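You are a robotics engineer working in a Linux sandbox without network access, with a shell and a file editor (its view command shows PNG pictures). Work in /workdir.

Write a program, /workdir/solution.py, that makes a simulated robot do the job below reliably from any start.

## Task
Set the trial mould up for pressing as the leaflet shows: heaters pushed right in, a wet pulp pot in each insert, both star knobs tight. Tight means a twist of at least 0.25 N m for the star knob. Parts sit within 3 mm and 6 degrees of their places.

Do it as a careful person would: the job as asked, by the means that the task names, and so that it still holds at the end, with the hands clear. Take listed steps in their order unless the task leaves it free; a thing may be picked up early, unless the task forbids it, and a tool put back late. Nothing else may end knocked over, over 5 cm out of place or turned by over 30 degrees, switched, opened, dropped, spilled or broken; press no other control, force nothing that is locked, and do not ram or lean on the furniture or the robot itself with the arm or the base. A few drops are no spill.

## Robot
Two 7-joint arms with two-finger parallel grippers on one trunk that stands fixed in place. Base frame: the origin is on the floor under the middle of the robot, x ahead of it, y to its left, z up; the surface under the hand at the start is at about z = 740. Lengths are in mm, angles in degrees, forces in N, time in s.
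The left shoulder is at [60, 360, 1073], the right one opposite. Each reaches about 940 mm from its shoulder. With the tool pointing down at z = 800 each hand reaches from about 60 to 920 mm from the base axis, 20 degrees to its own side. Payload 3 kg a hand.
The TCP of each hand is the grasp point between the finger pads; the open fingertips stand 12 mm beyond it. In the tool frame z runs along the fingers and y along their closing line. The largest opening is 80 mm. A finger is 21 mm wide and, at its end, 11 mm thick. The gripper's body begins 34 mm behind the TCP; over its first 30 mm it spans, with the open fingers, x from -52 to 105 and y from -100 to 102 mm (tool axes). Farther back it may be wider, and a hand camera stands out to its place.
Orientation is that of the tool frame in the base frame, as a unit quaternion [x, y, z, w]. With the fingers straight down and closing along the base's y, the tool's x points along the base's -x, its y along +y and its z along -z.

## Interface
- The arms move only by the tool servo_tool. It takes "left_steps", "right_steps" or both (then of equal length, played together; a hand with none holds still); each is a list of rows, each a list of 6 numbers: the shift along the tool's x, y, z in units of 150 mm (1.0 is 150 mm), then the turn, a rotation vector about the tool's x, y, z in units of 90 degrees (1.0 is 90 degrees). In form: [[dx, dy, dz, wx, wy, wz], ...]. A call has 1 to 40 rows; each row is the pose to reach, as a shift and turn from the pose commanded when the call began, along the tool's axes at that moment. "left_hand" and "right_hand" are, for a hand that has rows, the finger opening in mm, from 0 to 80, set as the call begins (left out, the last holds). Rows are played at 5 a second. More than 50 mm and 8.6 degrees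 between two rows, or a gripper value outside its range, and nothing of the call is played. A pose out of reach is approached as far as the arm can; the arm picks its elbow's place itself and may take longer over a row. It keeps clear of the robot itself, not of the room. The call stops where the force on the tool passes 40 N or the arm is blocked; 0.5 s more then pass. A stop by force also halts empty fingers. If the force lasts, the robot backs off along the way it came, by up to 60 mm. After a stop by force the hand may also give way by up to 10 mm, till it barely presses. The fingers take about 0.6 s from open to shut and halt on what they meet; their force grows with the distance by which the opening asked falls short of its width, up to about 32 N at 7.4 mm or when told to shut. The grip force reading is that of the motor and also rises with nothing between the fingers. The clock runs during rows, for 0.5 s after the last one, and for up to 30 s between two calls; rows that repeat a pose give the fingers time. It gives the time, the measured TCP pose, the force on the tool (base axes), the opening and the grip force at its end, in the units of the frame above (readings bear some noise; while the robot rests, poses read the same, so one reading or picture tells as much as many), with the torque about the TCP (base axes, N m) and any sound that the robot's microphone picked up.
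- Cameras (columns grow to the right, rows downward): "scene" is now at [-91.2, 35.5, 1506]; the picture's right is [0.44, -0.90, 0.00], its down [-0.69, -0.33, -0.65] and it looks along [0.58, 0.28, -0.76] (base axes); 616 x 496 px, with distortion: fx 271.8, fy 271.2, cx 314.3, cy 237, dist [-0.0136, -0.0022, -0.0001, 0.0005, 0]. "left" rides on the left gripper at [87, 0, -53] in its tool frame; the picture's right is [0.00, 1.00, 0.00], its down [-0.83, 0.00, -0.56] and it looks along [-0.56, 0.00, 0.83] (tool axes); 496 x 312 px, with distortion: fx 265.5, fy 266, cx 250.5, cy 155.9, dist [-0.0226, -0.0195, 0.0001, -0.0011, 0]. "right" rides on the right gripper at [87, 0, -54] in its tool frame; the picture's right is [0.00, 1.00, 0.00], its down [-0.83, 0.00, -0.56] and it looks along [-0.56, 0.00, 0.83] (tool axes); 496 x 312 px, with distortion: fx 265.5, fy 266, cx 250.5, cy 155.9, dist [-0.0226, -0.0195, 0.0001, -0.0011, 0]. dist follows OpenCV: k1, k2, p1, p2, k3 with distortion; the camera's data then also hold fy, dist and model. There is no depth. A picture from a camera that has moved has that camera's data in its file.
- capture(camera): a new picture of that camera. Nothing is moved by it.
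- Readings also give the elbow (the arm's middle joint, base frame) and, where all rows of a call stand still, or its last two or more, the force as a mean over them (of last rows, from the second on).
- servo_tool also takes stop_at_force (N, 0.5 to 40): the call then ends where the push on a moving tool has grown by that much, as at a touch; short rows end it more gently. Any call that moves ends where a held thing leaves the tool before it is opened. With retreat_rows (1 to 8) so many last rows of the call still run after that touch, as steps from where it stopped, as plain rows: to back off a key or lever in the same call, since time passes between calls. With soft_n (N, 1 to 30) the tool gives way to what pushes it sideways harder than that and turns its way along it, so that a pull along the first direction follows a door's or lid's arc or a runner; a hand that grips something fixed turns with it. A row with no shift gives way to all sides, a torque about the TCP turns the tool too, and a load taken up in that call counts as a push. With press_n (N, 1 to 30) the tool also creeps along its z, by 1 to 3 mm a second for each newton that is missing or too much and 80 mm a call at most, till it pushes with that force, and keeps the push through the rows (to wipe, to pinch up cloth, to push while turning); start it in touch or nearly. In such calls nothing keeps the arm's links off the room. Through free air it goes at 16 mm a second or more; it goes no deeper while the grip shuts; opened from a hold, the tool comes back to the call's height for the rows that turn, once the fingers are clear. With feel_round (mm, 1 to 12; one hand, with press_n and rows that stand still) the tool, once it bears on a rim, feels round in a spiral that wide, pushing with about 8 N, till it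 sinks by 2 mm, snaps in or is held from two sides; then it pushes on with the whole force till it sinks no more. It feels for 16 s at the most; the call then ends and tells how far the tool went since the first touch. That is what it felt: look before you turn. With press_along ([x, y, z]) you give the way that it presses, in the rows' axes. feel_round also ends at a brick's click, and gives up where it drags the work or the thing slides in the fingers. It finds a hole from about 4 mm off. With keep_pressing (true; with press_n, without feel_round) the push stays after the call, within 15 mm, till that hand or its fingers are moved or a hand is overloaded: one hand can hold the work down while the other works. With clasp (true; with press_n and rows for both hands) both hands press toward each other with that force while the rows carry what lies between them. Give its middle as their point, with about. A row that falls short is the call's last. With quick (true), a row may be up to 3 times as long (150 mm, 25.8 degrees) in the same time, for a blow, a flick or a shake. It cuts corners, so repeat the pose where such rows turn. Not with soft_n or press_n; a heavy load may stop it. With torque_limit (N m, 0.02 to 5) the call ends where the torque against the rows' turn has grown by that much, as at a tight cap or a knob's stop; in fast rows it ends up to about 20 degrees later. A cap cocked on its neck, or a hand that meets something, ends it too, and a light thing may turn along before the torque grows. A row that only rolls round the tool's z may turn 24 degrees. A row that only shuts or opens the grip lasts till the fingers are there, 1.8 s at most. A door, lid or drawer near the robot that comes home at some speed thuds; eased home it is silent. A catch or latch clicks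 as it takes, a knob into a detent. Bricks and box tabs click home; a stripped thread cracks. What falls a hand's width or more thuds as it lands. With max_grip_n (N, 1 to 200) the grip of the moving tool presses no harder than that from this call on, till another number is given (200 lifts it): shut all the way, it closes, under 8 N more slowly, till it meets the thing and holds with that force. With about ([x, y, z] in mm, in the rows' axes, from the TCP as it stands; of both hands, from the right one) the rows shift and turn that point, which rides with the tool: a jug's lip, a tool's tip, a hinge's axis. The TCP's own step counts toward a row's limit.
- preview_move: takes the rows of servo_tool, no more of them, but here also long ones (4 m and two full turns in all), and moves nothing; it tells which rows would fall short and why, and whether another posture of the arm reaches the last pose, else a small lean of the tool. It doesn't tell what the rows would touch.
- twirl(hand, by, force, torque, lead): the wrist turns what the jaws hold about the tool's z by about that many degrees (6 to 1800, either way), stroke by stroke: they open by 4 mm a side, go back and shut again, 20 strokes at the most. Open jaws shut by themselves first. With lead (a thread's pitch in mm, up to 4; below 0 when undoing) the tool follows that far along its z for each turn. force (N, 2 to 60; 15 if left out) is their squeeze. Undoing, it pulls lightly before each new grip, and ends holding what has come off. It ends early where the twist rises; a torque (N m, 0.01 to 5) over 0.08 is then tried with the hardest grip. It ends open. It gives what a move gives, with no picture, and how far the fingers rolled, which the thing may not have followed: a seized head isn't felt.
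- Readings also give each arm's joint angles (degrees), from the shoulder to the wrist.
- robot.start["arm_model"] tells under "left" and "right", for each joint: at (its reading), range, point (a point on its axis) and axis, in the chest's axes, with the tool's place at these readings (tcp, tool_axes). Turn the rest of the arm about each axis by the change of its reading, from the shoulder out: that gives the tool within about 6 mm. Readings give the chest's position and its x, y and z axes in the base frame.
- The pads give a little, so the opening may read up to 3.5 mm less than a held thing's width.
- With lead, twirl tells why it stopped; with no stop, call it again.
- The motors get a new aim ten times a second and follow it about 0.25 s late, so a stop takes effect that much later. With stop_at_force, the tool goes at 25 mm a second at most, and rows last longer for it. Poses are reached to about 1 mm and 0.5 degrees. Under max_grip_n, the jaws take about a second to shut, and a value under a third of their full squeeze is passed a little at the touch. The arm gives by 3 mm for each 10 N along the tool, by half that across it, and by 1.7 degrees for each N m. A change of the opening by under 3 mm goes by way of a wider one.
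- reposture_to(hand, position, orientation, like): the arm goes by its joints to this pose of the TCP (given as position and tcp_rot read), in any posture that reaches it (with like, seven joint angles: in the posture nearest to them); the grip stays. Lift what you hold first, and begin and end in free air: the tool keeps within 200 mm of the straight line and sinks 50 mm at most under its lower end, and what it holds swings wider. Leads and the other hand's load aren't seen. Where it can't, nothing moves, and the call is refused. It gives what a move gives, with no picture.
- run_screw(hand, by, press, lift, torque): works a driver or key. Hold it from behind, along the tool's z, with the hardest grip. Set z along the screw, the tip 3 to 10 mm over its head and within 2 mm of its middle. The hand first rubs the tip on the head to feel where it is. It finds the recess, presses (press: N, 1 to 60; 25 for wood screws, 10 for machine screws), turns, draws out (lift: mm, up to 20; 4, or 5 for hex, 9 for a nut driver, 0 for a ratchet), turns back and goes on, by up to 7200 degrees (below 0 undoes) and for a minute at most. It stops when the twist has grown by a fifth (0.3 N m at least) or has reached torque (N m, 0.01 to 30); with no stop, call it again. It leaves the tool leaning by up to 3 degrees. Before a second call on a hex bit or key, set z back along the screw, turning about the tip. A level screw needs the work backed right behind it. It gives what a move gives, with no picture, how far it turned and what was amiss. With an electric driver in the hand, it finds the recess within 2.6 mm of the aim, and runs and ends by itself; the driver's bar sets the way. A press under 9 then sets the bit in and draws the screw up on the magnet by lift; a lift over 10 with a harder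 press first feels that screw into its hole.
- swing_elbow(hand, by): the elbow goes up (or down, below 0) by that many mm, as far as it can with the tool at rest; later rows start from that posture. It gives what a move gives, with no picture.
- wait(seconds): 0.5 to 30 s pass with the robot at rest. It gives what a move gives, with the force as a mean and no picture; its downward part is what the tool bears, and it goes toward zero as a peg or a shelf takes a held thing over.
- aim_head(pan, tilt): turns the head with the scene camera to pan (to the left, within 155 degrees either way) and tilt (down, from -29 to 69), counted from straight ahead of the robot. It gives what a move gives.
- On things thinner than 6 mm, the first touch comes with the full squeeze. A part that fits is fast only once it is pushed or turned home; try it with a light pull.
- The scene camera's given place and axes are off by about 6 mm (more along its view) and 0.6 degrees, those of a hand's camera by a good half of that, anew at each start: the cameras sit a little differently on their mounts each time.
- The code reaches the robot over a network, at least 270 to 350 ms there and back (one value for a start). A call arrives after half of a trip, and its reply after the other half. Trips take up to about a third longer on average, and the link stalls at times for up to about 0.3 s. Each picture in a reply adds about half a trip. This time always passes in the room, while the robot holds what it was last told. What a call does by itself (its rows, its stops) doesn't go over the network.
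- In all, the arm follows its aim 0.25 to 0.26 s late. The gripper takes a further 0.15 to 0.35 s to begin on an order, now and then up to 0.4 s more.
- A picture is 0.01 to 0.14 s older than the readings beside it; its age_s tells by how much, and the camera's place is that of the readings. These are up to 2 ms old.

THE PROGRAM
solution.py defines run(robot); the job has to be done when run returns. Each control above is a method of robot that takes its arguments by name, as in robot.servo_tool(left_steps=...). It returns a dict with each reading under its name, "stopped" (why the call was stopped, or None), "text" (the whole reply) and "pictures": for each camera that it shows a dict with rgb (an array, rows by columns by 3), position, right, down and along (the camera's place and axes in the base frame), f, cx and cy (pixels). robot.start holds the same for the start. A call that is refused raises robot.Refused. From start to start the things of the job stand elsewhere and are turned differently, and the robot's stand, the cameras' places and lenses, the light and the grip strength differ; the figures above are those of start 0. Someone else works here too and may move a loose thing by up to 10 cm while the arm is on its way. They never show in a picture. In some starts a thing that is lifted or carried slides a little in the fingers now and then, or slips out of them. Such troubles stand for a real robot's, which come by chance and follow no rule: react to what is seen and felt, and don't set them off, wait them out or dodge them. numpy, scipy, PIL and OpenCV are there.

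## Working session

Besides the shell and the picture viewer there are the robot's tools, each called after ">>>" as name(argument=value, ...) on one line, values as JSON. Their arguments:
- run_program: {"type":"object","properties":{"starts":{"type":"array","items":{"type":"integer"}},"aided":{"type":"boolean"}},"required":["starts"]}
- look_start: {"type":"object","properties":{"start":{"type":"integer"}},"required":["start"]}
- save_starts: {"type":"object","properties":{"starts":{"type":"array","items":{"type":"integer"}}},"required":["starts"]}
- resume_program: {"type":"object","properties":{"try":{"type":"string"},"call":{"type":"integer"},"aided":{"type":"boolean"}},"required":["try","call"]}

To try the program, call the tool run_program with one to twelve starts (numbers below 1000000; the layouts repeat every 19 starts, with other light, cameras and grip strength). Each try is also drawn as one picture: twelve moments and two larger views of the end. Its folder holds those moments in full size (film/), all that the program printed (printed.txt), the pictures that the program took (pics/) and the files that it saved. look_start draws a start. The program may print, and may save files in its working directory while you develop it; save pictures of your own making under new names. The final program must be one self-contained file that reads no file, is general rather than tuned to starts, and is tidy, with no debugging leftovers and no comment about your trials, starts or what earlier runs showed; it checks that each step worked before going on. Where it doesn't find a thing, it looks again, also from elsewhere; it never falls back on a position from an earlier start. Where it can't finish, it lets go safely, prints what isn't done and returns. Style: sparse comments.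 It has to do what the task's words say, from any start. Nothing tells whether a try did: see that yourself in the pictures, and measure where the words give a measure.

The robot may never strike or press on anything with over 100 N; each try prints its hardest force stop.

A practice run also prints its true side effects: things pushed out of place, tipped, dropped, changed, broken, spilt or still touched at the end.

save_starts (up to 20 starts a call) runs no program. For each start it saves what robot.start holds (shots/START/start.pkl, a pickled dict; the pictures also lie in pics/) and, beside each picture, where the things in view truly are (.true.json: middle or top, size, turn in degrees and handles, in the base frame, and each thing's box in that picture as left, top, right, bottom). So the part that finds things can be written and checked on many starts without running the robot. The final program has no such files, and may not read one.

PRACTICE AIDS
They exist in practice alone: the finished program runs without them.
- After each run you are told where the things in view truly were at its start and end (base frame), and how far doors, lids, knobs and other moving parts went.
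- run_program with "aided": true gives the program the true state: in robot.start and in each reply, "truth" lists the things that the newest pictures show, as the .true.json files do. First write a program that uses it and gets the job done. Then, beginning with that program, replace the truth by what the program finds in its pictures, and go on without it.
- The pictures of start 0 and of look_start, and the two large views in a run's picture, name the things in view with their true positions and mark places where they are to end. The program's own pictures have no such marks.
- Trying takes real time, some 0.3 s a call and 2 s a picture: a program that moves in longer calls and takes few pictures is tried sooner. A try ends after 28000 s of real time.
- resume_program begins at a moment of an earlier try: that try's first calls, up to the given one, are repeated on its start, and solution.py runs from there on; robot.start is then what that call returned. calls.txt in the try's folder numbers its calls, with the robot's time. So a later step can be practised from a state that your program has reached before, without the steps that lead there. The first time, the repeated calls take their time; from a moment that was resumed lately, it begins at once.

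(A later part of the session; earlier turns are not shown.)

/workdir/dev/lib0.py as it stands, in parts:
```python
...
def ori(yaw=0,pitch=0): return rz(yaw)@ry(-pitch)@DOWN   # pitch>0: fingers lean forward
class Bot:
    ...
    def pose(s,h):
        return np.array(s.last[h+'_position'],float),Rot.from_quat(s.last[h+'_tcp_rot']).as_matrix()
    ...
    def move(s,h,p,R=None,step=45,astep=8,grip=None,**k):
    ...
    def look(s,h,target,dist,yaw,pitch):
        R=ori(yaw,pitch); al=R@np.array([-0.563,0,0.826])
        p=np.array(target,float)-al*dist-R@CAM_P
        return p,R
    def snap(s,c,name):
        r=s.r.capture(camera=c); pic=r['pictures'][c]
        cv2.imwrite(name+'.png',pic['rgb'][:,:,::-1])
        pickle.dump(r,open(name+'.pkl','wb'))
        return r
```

>>> run_program(starts=[8], aided=true)

```text
start 8: the program ran to its end; ended at 37 s after 31 calls; force stops 0; side effects: none; picture: runs/003_start8/film.png
truly, at the start (base frame, mm): cartridge heater middle [395.0, -108.0, 764.0], turned -89.0 degrees; cavity insert middle [354.0, 228.0, 760.0], turned 20.0 degrees; wet pulp pot middle [486.0, 283.0, 756.0], turned 177.0 degrees; cartridge heater middle [396.0, -166.0, 764.0], turned -89.0 degrees; cavity insert middle [324.0, 374.0, 760.0], turned 86.0 degrees; wet pulp pot middle [396.0, 370.0, 756.0], turned -96.0 degrees; cartridge heater middle [397.0, -224.0, 764.0], turned -89.0 degrees; cavity insert middle [393.0, 568.0, 760.0], turned -122.0 degrees; wet pulp pot middle [393.0, 453.0, 756.0], turned -107.0 degrees; heat sensor middle [482.0, -229.0, 759.0], turned -40.0 degrees; punch plate middle [615.0, 397.0, 763.0], turned -70.0 degrees; stop sleeve middle [543.0, -74.0, 758.0], turned -59.0 degrees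; stop sleeve middle [360.0, 118.0, 758.0], turned -41.0 degrees; star knob middle [533.0, -320.0, 749.0], turned -107.0 degrees; star knob middle [620.0, -208.0, 749.0], turned 94.0 degrees; mould leaflet middle [790.0, 6.0, 873.0], turned -86.0 degrees
truly, at the end (base frame, mm): cartridge heater middle [395.0, -108.0, 764.0], turned -89.0 degrees; cavity insert middle [354.0, 228.0, 760.0], turned 20.0 degrees; wet pulp pot middle [486.0, 283.0, 756.0], turned 177.0 degrees; cartridge heater middle [396.0, -166.0, 764.0], turned -89.0 degrees; cavity insert middle [324.0, 374.0, 760.0], turned 86.0 degrees; wet pulp pot middle [396.0, 370.0, 756.0], turned -96.0 degrees; cartridge heater middle [397.0, -224.0, 764.0], turned -89.0 degrees; cavity insert middle [393.0, 568.0, 760.0], turned -122.0 degrees; wet pulp pot middle [393.0, 453.0, 756.0], turned -107.0 degrees; heat sensor middle [482.0, -229.0, 759.0], turned -40.0 degrees; punch plate middle [615.0, 397.0, 763.0], turned -70.0 degrees; stop sleeve middle [543.0, -74.0, 758.0], turned -59.0 degrees; stop sleeve middle [360.0, 118.0, 758.0], turned -41.0 degrees; star knob middle [533.0, -320.0, 749.0], turned -107.0 degrees; star knob middle [620.0, -208.0, 749.0], turned 94.0 degrees; white heater cradle middle [399.0, -165.0, 752.0], turned -89.0 degrees
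tact_force: [-0.2, -0.1, -0.7]
left_wrist_torque: [0.0, 0.01, -0.01]
left_gripper_width: 80.2
left_gripper_force: 0.1
left_joint angles: [-2.2, -26.9, -9.9, 144.3, -5.0, 62.3, -8.7]
left_elbow: [-12.2, 373.9, 1391.1]
right_position: [499.9, -99.3, 1050.1]
right_tcp_rot: [0.001, 0.977, 0.001, 0.214]
right_contact_force: [0.5, -0.4, 0.0]
right_wrist_torque: [0.05, 0.02, 0.0]
right_gripper_width: 80.0
right_gripper_force: 0.1
right_joint angles: [1.0, -14.7, 31.3, 143.4, -11.6, 28.6, 42.1]
right_elbow: [49.7, -316.1, 1396.4]
right joints allow a turn about the tool's z of: [130.0, -260.0]
chest position: [-0.6, 0.9, 1072.2]
chest axes: [[1.0, 0.0001, -0.0001], [-0.0001, 1.0, -0.0001], [0.0001, 0.0001, 1.0]]
head pan, tilt: [10.2, 60.0]
dict_keys(['stopped', 'text', 'clock', 'left_position', 'left_tcp_rot', 'left_contact_force', 'left_wrist_torque', 'left_gripper_width', 'left_gripper_force', 'left_joint angles', 'left_elbow', 'right_position', 'right_tcp_rot', 'right_contact_force', 'right_wrist_torque', 'right_gripper_width', 'right_gripper_force', 'right_joint angles', 'right_elbow', "right joints allow a turn about the tool's z of", 'chest position', 'chest axes', 'head pan, tilt', 'truth', 'pictures']) dict_keys([])
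move right [ 668.2    6.  1033. ] -> [667.6, 5.8, 1034.0] None [-0.8, 0.4, 0.3] 80.0 7.6
move right [ 807.3  156.  1020.5] -> [752.1, 95.5, 1026.5] None [0.7, -0.4, 0.0] 80.0 10.2
move right [ 814.3   56.  1020.5] -> [753.3, 94.5, 1024.9] None [-0.8, -0.3, -0.8] 80.0 11.8
move right [ 821.3  -44.  1020.5] -> [821.2, -44.7, 1022.5] None [-1.4, -0.3, 0.1] 80.0 14.1
move right [ 828.3 -144.  1020.5] -> [827.2, -142.7, 1020.4] None [-0.5, -0.7, -0.5] 80.0 16.0
move right [ 778.3 -144.   950.5] -> [780.6, -145.7, 950.2] None [-0.6, 0.4, 0.2] 80.0 17.8
move right [771.3 -44.  950.5] -> [770.9, -44.3, 950.9] None [0.1, -0.5, -1.2] 80.0 19.8
move right [764.3  56.  950.5] -> [763.8, 58.6, 949.9] None [-1.5, 0.0, -1.1] 80.0 21.9
move right [757.3 156.  950.5] -> [761.2, 90.1, 949.6] None [0.2, -0.4, -0.9] 80.0 24.6
move right [707.3 156.  880.5] -> [709.4, 154.2, 880.0] None [0.4, -0.5, 1.0] 80.0 26.6
move right [714.3  56.  880.5] -> [712.5, 57.8, 879.4] None [-0.1, -1.0, -0.5] 80.0 29.3
move right [721.3 -44.  880.5] -> [721.4, -42.6, 880.1] None [-0.3, 1.1, -0.1] 80.0 31.3
move right [ 728.3 -144.   880.5] -> [728.8, -146.9, 882.6] None [0.0, -0.4, -0.3] 80.0 33.5
move right [ 500 -100 1050] -> [500.0, -99.9, 1049.7] None [-0.6, 0.6, 0.2] 80.0 36.5
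```

```bash
cd /workdir; ls runs/003_start8 runs/003_start8/*/ | head -80; head -c 5000 runs/003_start8/printed.txt; python3 - <<'E'
import cv2,numpy as np
d='runs/003_start8/'
import glob
print(glob.glob(d+'**/lf_mid.png',recursive=True))
E
```

```text
runs/003_start8:
calls.txt
film
film.png
lf_800_-150.pkl
lf_800_-150.png
lf_800_-50.pkl
lf_800_-50.png
lf_800_150.pkl
lf_800_150.png
lf_800_50.pkl
lf_800_50.png
lf_870_-150.pkl
lf_870_-150.png
lf_870_-50.pkl
lf_870_-50.png
lf_870_150.pkl
lf_870_150.png
lf_870_50.pkl
lf_870_50.png
lf_940_-150.pkl
lf_940_-150.png
lf_940_-50.pkl
lf_940_-50.png
lf_940_150.pkl
lf_940_150.png
lf_940_50.pkl
lf_940_50.png
lf_all.pkl
lf_all.png
lf_mid.pkl
lf_mid.png
lf_scene.pkl
lf_scene.png
pics
printed.txt
solution.py

runs/003_start8/film/:
00_0s.png
01_5s.png
02_5s.png
03_6s.png
04_11s.png
05_16s.png
06_16s.png
07_22s.png
08_30s.png
09_37s.png
10_37s.png
11_37s.png

runs/003_start8/pics/:
000_left.json
000_left.png
000_right.json
000_right.png
000_scene.json
000_scene.png
003_right.json
003_right.png
005_scene.json
005_scene.png
007_right.json
007_right.png
009_right.json
009_right.png
012_right.json
012_right.png
014_right.json
014_right.png
017_right.json
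017_right.png
019_right.json
019_right.png
021_right.json
021_right.png
024_right.json
024_right.png
026_right.json
dict_keys(['stopped', 'text', 'clock', 'left_position', 'left_tcp_rot', 'left_contact_force', 'left_wrist_torque', 'left_gripper_width', 'left_gripper_force', 'left_joint angles', 'left_elbow', 'right_position', 'right_tcp_rot', 'right_contact_force', 'right_wrist_torque', 'right_gripper_width', 'right_gripper_force', 'right_joint angles', 'right_elbow', 'chest position', 'chest axes', 'head pan, tilt', 'truth', 'pictures', 'arm_model'])
{'left': {'at': [12.75, 15.25, 5.12, 99.5, -1.48, 65.31, 18.31], 'range': [[-164.0, 164.0], [-99.0, 99.0], [-164.0, 164.0], [6.0, 174.0], [-164.0, 164.0], [-33.0, 179.0], [-209.0, 119.0]], 'point': [[60.0, 360.0, 0.0], [60.0, 360.0, 0.0], [141.1, 341.7, 304.9], [216.8, 317.0, 283.3], [581.4, 198.6, 197.9], [581.4, 198.6, 197.9], [665.0, 171.0, 90.9]], 'axis': [[0.0, 0.0, -1.0], [0.2206, 0.9754, 0.0], [-0.2566, 0.058, -0.9648], [0.3037, 0.9525, -0.0235], [-0.8627, 0.2854, 0.4176], [0.3141, 0.9494, 0.0001], [-0.0001, 0.0, 1.0]], 'slides': [False, False, False, False, False, False, False], 'tcp': [665.0, 171.0, -9.1], 'tool_axes': [[-1.0, 0.0, -0.0001], [0.0, 1.0, 0.0], [0.0001, 0.0, -1.0]]}, 'right': {'at': [-4.33, -17.13, -0.66, 132.82, -0.22, 64.3, -4.86], 'range': [[-164.0, 164.0], [-99.0, 99.0], [-164.0, 164.0], [6.0, 174.0], [-164.0, 164.0], [-33.0, 179.0], [-209.0, 119.0]], 'point': [[60.0, -360.0, 0.0], [60.0, -360.0, 0.0], [-32.8, -353.0, 302.0], [45.7, -359.9, 326.3], [426.1, -392.5, 234.2], [426.1, -392.5, 234.2], [513.8, -400.0, 127.2]], 'axis': [[0.0, 0.0, 1.0], [0.0754, 0.9972, 0.0], [-0.2937, 0.0222, 0.9556], [0.0864, 0.9963, 0.0034], [0.8979, -0.0764, -0.4335], [0.0847, 0.9964, 0.0], [0.0001, 0.0, -1.0]], 'slides':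 [False, False, False, False, False, False, False], 'tcp': [513.8, -400.0, 27.2], 'tool_axes': [[-1.0, 0.0, -0.0001], [0.0, 1.0, 0.0], [0.0001, 0.0, -1.0]]}}
[{'name': 'cartridge heater', 'centre': [395.0, -108.0, 764.0], 'size': [18.0, 18.0, 96.0], 'yaw': -89.0, 'tilt': 90, 'foot_top_z': [754.0, 774.0]}, {'name': 'cavity insert', 'centre': [354.0, 228.0, 760.0], 'size': [52.0, 52.0, 40.0], 'yaw': 20.0, 'tilt': 0, 'foot_top_z': [740.0, 780.0]}, {'name': 'wet pulp pot', 'centre': [486.0, 283.0, 756.0], 'size': [48.0, 48.0, 32.0], 'yaw': 177.0, 'tilt': 0, 'foot_top_z': [740.0, 772.0]}, {'name': 'cartridge heater', 'centre': [396.0, -166.0, 764.0], 'size': [18.0, 18.0, 96.0], 'yaw': -89.0, 'tilt': 90, 'foot_top_z': [754.0, 774.0]}, {'name': 'cavity insert', 'centre': [324.0, 374.0, 760.0], 'size': [52.0, 52.0, 40.0], 'yaw': 86.0, 'tilt': 0, 'foot_top_z': [740.0, 780.0]}, {'name': 'wet pulp pot', 'centre': [396.0, 370.0, 756.0], 'size': [48.0, 48.0, 32.0], 'yaw': -96.0, 'tilt': 0, 'foot_top_z': [740.0, 772.0]}, {'name': 'cartridge heater', 'centre': [397.0, -224.0, 764.0], 'size': [18.0, 18.0, 96.0], 'yaw': -89.0, 'tilt': 90, 'foot_top_z': [754.0, 774.0]}, {'name': 'cavity insert', 'centre': [393.0, 568.0, 760.0], 'size': [52.0, 52.0, 40.0], 'yaw': -122.0, 'tilt': 0, 'foot_top_z': [740.0, 780.0]}, {'name': 'wet pulp pot', 'centre': [393.0, 453.0, 756.0], 'size': [48.0, 48.0, 32.0], 'yaw': -107.0, 'tilt': 0, 'foot_top_z': [740.0, 772.0]}, {'name': 'heat sensor', 'centre': [482.0, -229.0, 759.0], 'size': [15.0, 15.0, 38.0], 'yaw': -40.0, 'tilt': 0, 'foot_top_z': [740.0, 778.0]}, {'name': 'punch plate', 'centre': [615.0, 397.0, 763.0], 'size': [252.0, 48.0, 39.0], 'yaw': -70.0, 'tilt': 3, 'foot_top_z': [737.0, 788.0]}, {'name': 'stop sleeve', 'centre': [543.0, -74.0, 758.0], 'size':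 [25.0, 25.0, 36.0], 'yaw': -59.0, 'tilt': 0, 'foot_top_z': [740.0, 776.0]}, {'name': 'stop sleeve', 'centre': [360.0, 118.0, 758.0], 'size': [25.0, 25.0, 36.0], 'yaw': -41.0, 'tilt': 0, 'foot_top_z': [740.0, 776.0]}, {'name': 'star knob', 'centre': [533.0, -320.0, 749.0], 'size': [37.0, 37.0, 17.0], 'yaw': -107.0, 'tilt': 0, 'foot_top_z': [740.0, 757.0]}, {'name': 'star knob', 'centre': [620.0, -208.0, 749.0], 'size': [37.0, 37.0, 17.0], 'yaw': 94.0, 'tilt': 0, 'foot_top_z': [740.0, 757.0]}, {'name': 'mould leaflet', 'centre': [790.0, 6.0, 873.0], 'size': [420.0, 193.0, 265.0], 'yaw': -86.0, 'tilt': 0, 'foot_top_z': [740.0, 1005.0]}]
move left [ 450  450 1080] -> [447.9, 450.3, 1079.7] None [0.7, -0.6, -0.3] 80.2 2.4
move right [ 500 -100 1050] -> [499.9, -99.3, 1050.1] None [0.5, -0.4, 0.0] 80.0 4.7
clock: 4.7
left_position: [448.4, 450.1, 1079.9]
left_tcp_rot: [0.0, 1.0, 0.0, 0.0]
left_contact_force: [-0.2, -0.1, -0.7]
left_wrist_torque: [0.0, 0.01, -0.01]
left_gripper_width: 80.2
left_gripper_force: 0.1
left_joint angles: [-2.2, -26.9, -9.9, 144.3, -5.0, 62.3, -8.7]
left_elbow: [-12.2, 373.9, 1391.1]
right_position: [499.9, -99.3, 1050.1]
right_tcp_rot: [0.001, 0.977, 0.001, 0.214]
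right_contact_force: [0.5, -0.4, 0.0]
right_wrist_torque: [0.05, 0.02, 0.0]
right_gripper_width: 80.0
right_gripper_force: 0.1
right_joint angles: [1.0, -14.7, 31.3, 143.4, -11.6, 28.6, 42.1]
right_elbow: [49.7, -316.1, 1396.4]
right joints allow a turn about the tool's z of: [130.0, -260.0]
chest p['runs/003_start8/lf_mid.png']
```

View /workdir/runs/003_start8/film.png

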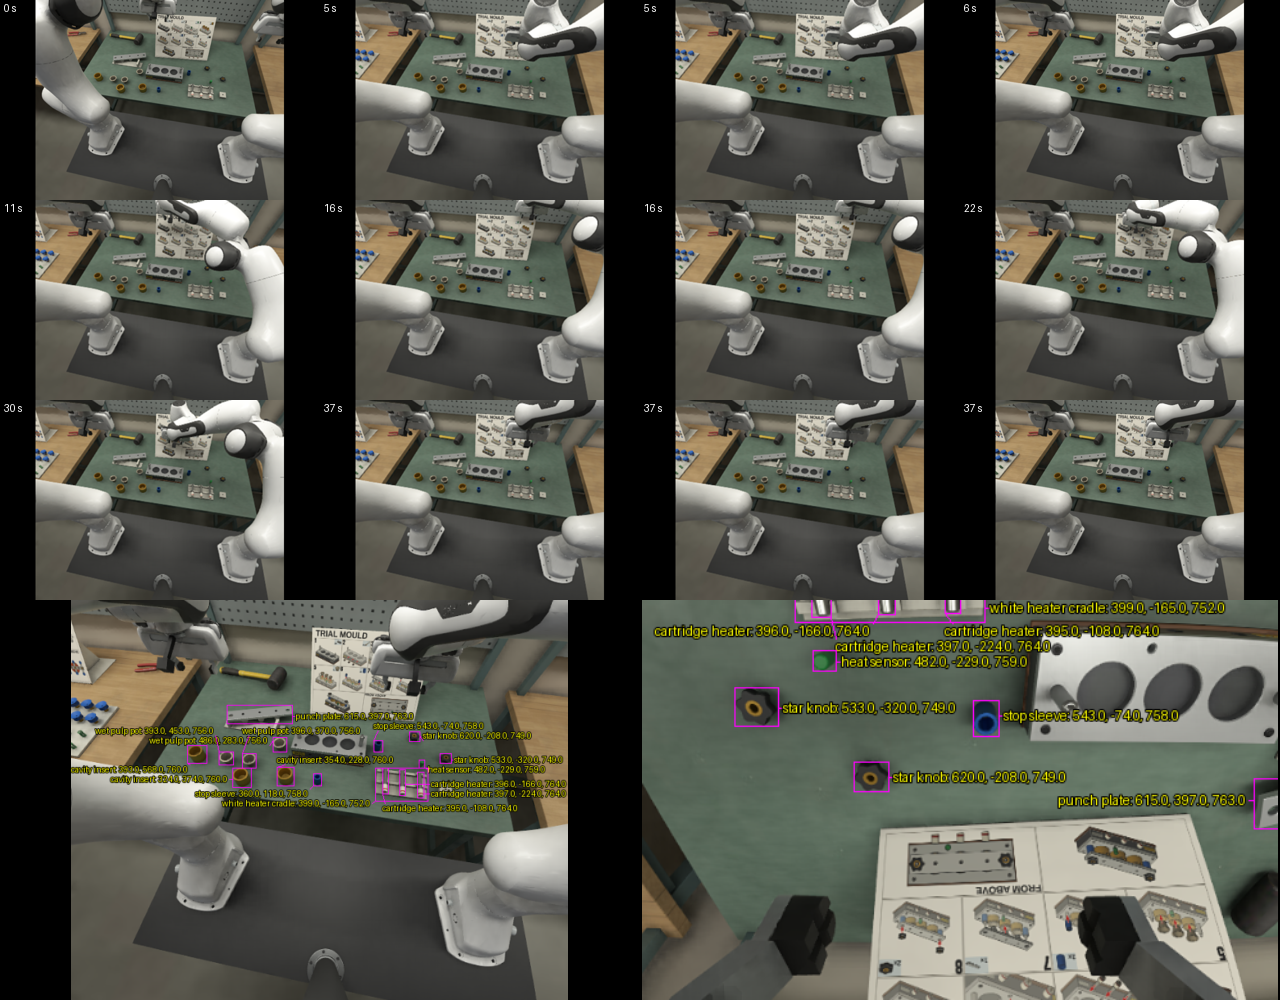

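```bash
cd /workdir; python3 - <<'E'
import cv2,numpy as np
d='runs/003_start8/'
def L(n,s=1.6): return cv2.resize(cv2.imread(d+n+'.png')[::-1,::-1],None,fx=s,fy=s,interpolation=cv2.INTER_CUBIC)
cv2.imwrite('tmp/a.png',L('lf_mid',3))
for z in (940,870,800):
    cv2.imwrite(f'tmp/l{z}.png',np.vstack([np.hstack([L(f'lf_{z}_150'),L(f'lf_{z}_50')]),np.hstack([L(f'lf_{z}_-50'),L(f'lf_{z}_-150')])]))
E
```

```text
(no output)
```

View /workdir/tmp/a.png

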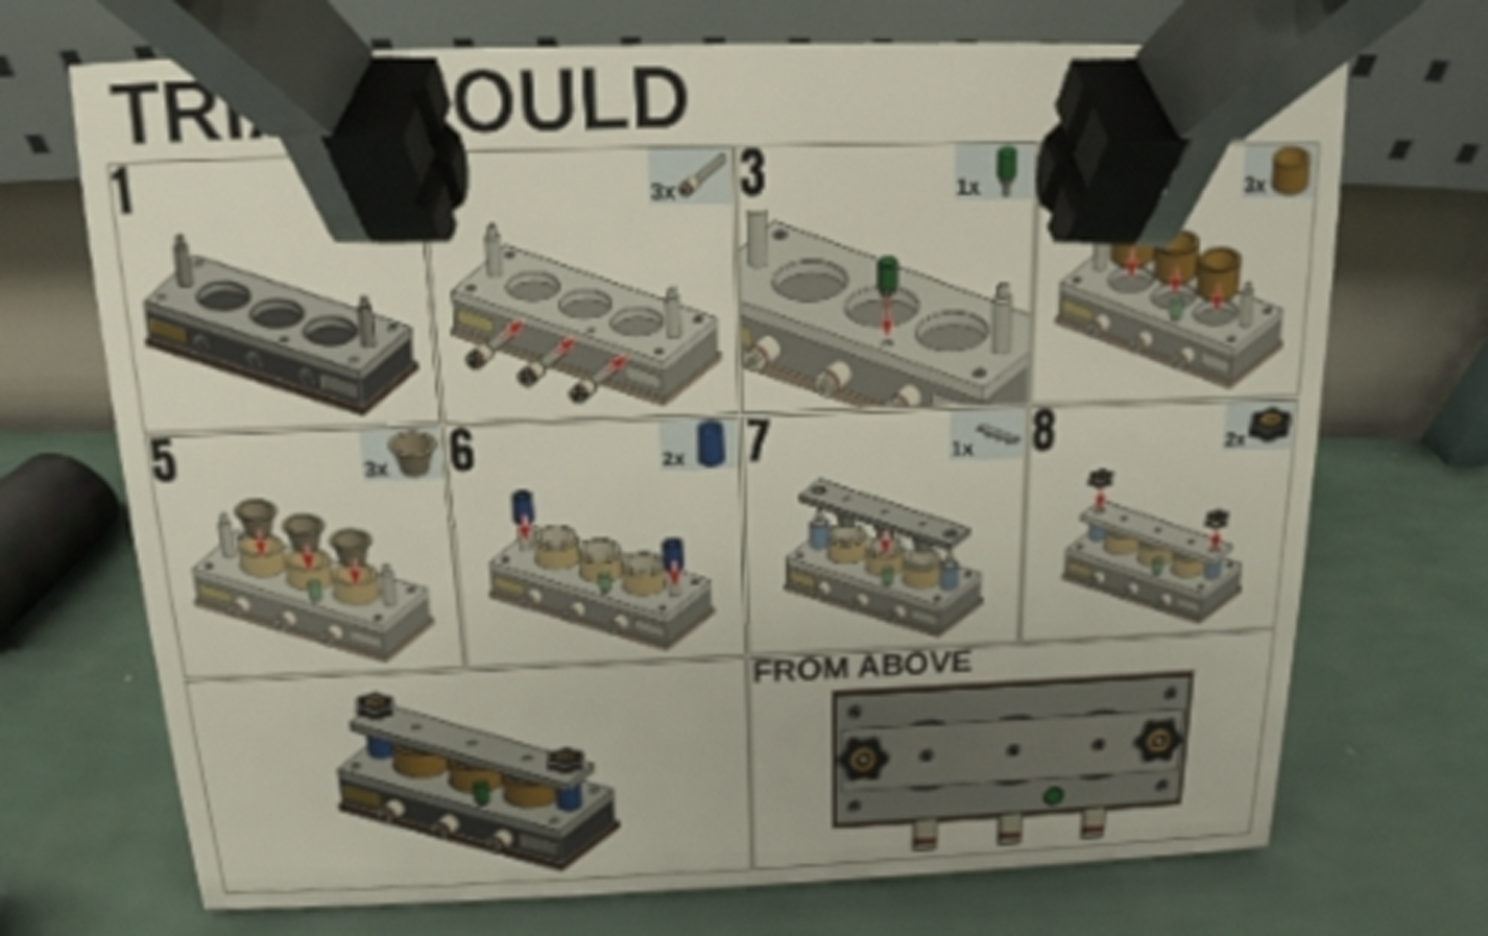

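View /workdir/tmp/l870.png

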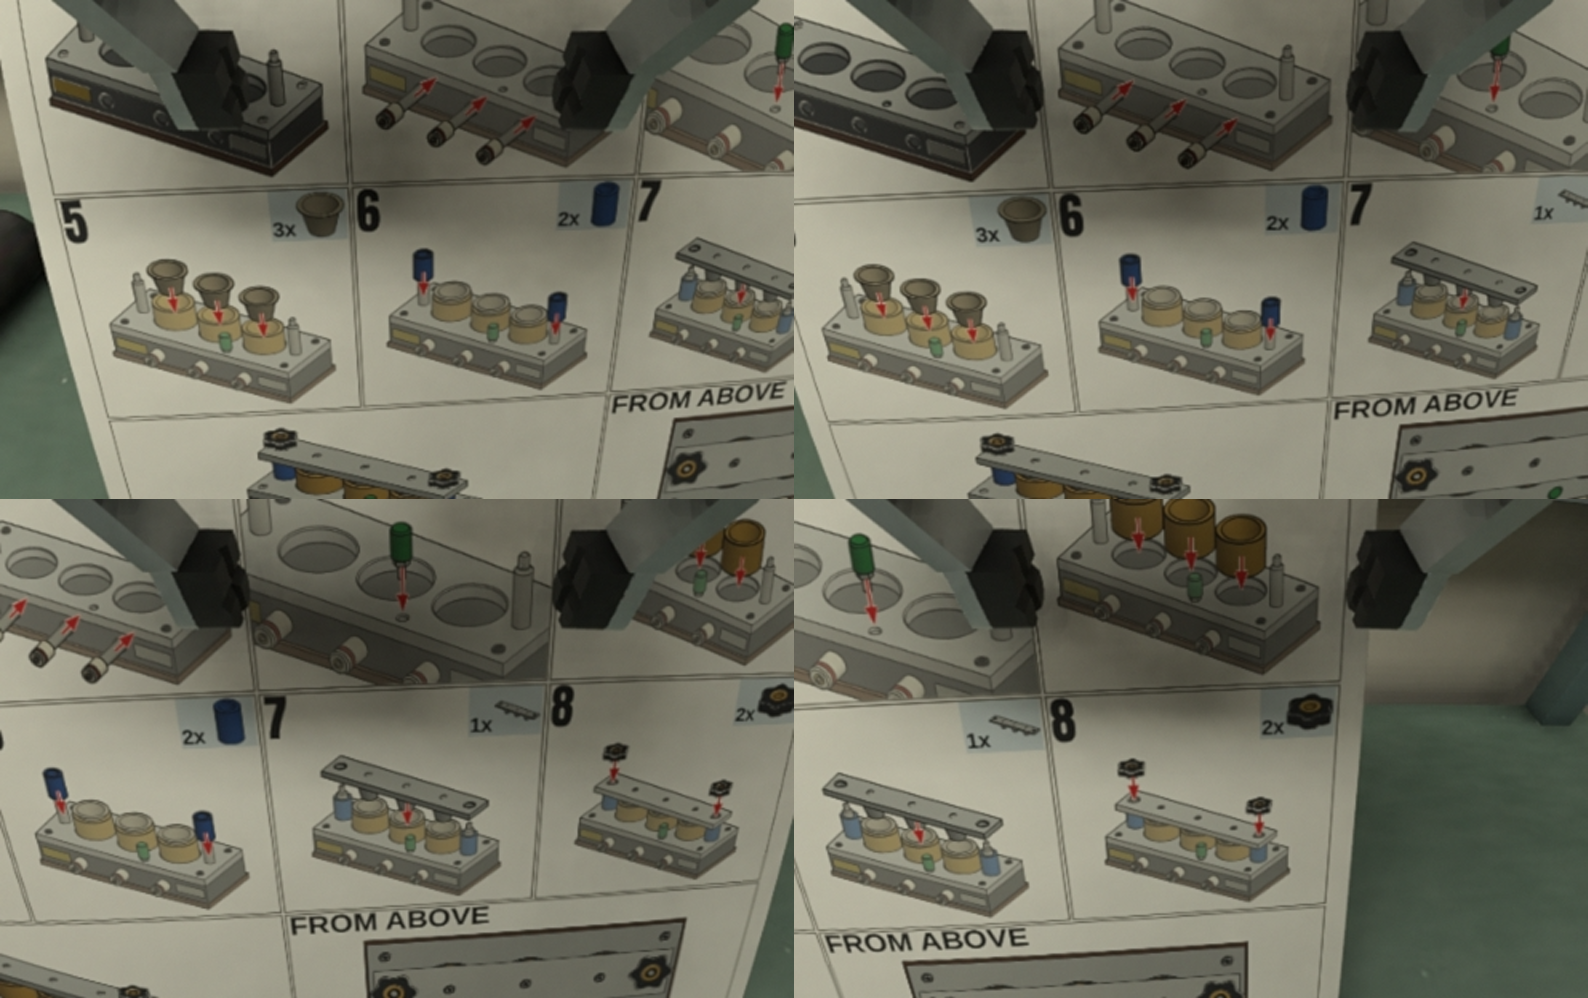

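```bash
cd /workdir; cat > dev/ex2.py <<'E'
def run(robot):
    b=Bot(robot)
    def shot(h,name,t,dist,yaw,pitch):
        p,R=b.look(h,t,dist,yaw,pitch)
        if p[2]<800: print('low',name,p)
        p0,R0=b.pose(h)
        b.move(h,p,R); b.last=robot.wait(seconds=0.5); r=b.snap(h,name)
        print(name,[(t['name'],t['centre']) for t in r['truth'] if t['name'].startswith(('mould','white'))])
    b.move('left',[450,500,1080],ori())
    shot('right','base_top',[505,100,790],300,0,-34)
    shot('right','base_top2',[505,100,790],220,0,-34)
    shot('right','base_front',[455,100,765],200,0,20)
    shot('right','base_front2',[455,100,765],170,0,30)
    b.move('right',[350,-100,950],ori())
    shot('right','heat_top',[396,-166,764],190,0,-34)
    shot('right','heat_f',[396,-166,764],160,0,0)
    shot('right','heat_side',[396,-166,764],190,90,10)
    shot('right','sensor',[482,-229,759],150,0,15)
    shot('right','knob',[533,-320,749],150,0,-20)
    shot('right','knob2',[533,-320,749],160,0,20)
    b.move('right',[450,-300,1000],ori())
    shot('left','sleeve',[360,118,758],150,0,-20)
    shot('left','ins_top',[354,228,770],160,0,-34)
    shot('left','ins_side',[324,374,760],170,0,20)
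    shot('left','pot_top',[396,370,765],150,0,-34)
    shot('left','pot_side',[393,453,756],170,0,20)
    shot('left','plate_top',[615,397,780],230,0,-34)
    shot('left','plate_side',[615,397,765],220,0,25)
    b.move('left',[450,500,1080],ori())
E
cat dev/lib0.py dev/ex2.py > solution.py
```

```text
(no output)
```

>>> run_program(starts=[8], aided=true)

```text
start 8: the program ran to its end; ended at 86 s after 55 calls; force stops 0; side effects: none; picture: runs/004_start8/film.png
truly, at the start (base frame, mm): cartridge heater middle [395.0, -108.0, 764.0], turned -89.0 degrees; cavity insert middle [354.0, 228.0, 760.0], turned 20.0 degrees; wet pulp pot middle [486.0, 283.0, 756.0], turned 177.0 degrees; cartridge heater middle [396.0, -166.0, 764.0], turned -89.0 degrees; cavity insert middle [324.0, 374.0, 760.0], turned 86.0 degrees; wet pulp pot middle [396.0, 370.0, 756.0], turned -96.0 degrees; cartridge heater middle [397.0, -224.0, 764.0], turned -89.0 degrees; cavity insert middle [393.0, 568.0, 760.0], turned -122.0 degrees; wet pulp pot middle [393.0, 453.0, 756.0], turned -107.0 degrees; heat sensor middle [482.0, -229.0, 759.0], turned -40.0 degrees; punch plate middle [615.0, 397.0, 763.0], turned -70.0 degrees; stop sleeve middle [543.0, -74.0, 758.0], turned -59.0 degrees; stop sleeve middle [360.0, 118.0, 758.0], turned -41.0 degrees; star knob middle [533.0, -320.0, 749.0], turned -107.0 degrees; star knob middle [620.0, -208.0, 749.0], turned 94.0 degrees; mould leaflet middle [790.0, 6.0, 873.0], turned -86.0 degrees
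truly, at the end (base frame, mm): cartridge heater middle [395.0, -108.0, 764.0], turned -89.0 degrees; cavity insert middle [354.0, 228.0, 760.0], turned 20.0 degrees; wet pulp pot middle [486.0, 283.0, 756.0], turned 177.0 degrees; cartridge heater middle [396.0, -166.0, 764.0], turned -89.0 degrees; cavity insert middle [324.0, 374.0, 760.0], turned 86.0 degrees; wet pulp pot middle [396.0, 370.0, 756.0], turned -96.0 degrees; cartridge heater middle [397.0, -224.0, 764.0], turned -89.0 degrees; heat sensor middle [482.0, -229.0, 759.0], turned -40.0 degrees; punch plate middle [615.0, 397.0, 763.0], turned -70.0 degrees; stop sleeve middle [543.0, -74.0, 758.0], turned -59.0 degrees; stop sleeve middle [360.0, 118.0, 758.0], turned -41.0 degrees; star knob middle [533.0, -320.0, 749.0], turned -107.0 degrees; star knob middle [620.0, -208.0, 749.0], turned 94.0 degrees; white sensor block middle [395.0, -310.0, 749.0], turned -90.0 degrees; white heater cradle middle [399.0, -165.0, 752.0], turned -89.0 degrees; white plate rest middle [574.0, 413.0, 758.0], turned -91.0 degrees
 None [0.5, -0.3, -0.1] 80.0 10.4
base_top2 [('mould base', [505.0, 100.0, 794.0])]
move right [392.7 100.  861.2] -> [392.9, 99.7, 860.4] None [-0.6, 0.2, -0.7] 80.0 14.7
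base_front [('mould base', [505.0, 100.0, 794.0])]
move right [404.  100.  835.9] -> [404.6, 99.8, 836.3] None [0.6, -0.1, 0.1] 80.0 18.0
base_front2 [('mould base', [505.0, 100.0, 794.0])]
move right [ 350 -100  950] -> [347.8, -98.7, 949.7] None [-1.2, 0.9, 0.3] 80.0 21.9
move right [ 437.3 -166.   860.9] -> [438.1, -168.4, 860.8] None [0.1, -1.3, -0.1] 80.0 24.0
heat_top [('white heater cradle', [399.0, -165.0, 752.0])]
move right [ 392.9 -166.   842.7] -> [392.9, -163.0, 843.0] None [0.2, 0.1, 0.0] 80.0 27.7
heat_f [('white heater cradle', [399.0, -165.0, 752.0])]
move right [ 396.  -203.6  862.4] -> [396.0, -205.7, 863.2] None [-0.7, 0.8, 0.5] 80.0 32.9
heat_side [('white heater cradle', [399.0, -165.0, 752.0])]
move right [ 466.2 -229.   827.7] -> [465.5, -230.6, 826.0] None [-0.1, 0.3, 0.6] 80.0 38.0
sensor [('white heater cradle', [399.0, -165.0, 752.0])]
move right [ 559.5 -320.   814.3] -> [560.1, -318.3, 815.0] None [0.2, 0.5, -0.1] 80.0 41.8
knob [('white sensor block', [395.0, -310.0, 749.0])]
move right [ 503.2 -320.   821.9] -> [502.0, -319.2, 821.9] None [-0.1, 0.3, 0.6] 80.0 46.0
knob2 [('white sensor block', [395.0, -310.0, 749.0])]
move right [ 450 -300 1000] -> [451.5, -300.5, 999.8] None [0.1, 0.2, -0.6] 80.0 51.1
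move left [386.5 118.  823.3] -> [388.1, 117.1, 824.3] None [1.1, -0.6, -0.6] 80.2 54.9
sleeve [('mould base', [505.0, 100.0, 794.0])]
move left [395.4 228.  836.9] -> [394.3, 226.5, 838.1] None [-0.5, -0.4, -1.2] 80.2 59.1
ins_top [('mould base', [505.0, 100.0, 794.0])]
move left [286.1 374.  838.7] -> [323.4, 325.2, 838.3] None [0.7, -0.4, -0.3] 80.2 65.2
ins_side [('white sensor block', [395.0, -310.0, 749.0])]
move left [437.5 370.  821.9] -> [435.6, 370.8, 820.4] None [-0.5, 0.2, 0.9] 80.2 68.9
pot_top [('white plate rest', [574.0, 413.0, 758.0])]
move left [355.1 453.  834.7] -> [356.2, 453.4, 836.1] None [0.3, -0.2, 0.3] 80.2 73.1
pot_side [('white plate rest', [574.0, 413.0, 758.0])]
move left [656.1 397.  916.9] -> [654.5, 400.5, 916.8] None [-0.6, -0.9, 0.4] 80.2 77.4
plate_top [('white plate rest', [574.0, 413.0, 758.0])]
move left [527.4 397.  865.6] -> [527.8, 395.0, 866.0] None [-0.2, 0.6, 0.4] 80.2 82.0
plate_side [('white plate rest', [574.0, 413.0, 758.0])]
move left [ 450  500 1080] -> [448.9, 501.6, 1078.2] None [0.4, 0.1, 0.5] 80.2 86.0
```

```bash
cd /workdir; cat > dev/mont.py <<'E'
import cv2,numpy as np,sys
def mont(files,out,s=1.6,cols=2,flip=True,labels=True):
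    ims=[]
    for f in files:
        im=cv2.imread(f) if isinstance(f,str) else f
        if flip and im.shape[0]==312: im=im[::-1,::-1]
        im=cv2.resize(im,None,fx=s,fy=s,interpolation=cv2.INTER_CUBIC)
        if labels and isinstance(f,str): cv2.putText(im,f.split('/')[-1],(5,im.shape[0]-8),0,0.55,(0,255,255),1)
        ims.append(im)
    H=max(i.shape[0] for i in ims); W=max(i.shape[1] for i in ims)
    rows=(len(ims)+cols-1)//cols
    M=np.zeros((rows*H,cols*W,3),np.uint8)
    for k,im in enumerate(ims): M[k//cols*H:k//cols*H+im.shape[0],k%cols*W:k%cols*W+im.shape[1]]=im
    cv2.imwrite(out,M)
if __name__=='__main__':
    mont(sys.argv[4:],sys.argv[1],float(sys.argv[2]),int(sys.argv[3]))
E
cd runs/004_start8; python3 ../../dev/mont.py ../../tmp/a.png 1.8 2 base_top.png base_top2.png base_front.png base_front2.png;  python3 ../../dev/mont.py ../../tmp/b.png 1.8 2 heat_top.png heat_f.png heat_side.png sensor.png;  python3 ../../dev/mont.py ../../tmp/c.png 1.8 2 knob.png knob2.png sleeve.png ins_top.png; python3 ../../dev/mont.py ../../tmp/d.png 1.8 2 pot_top.png pot_side.png plate_top.png plate_side.png
```

```text
(no output)
```

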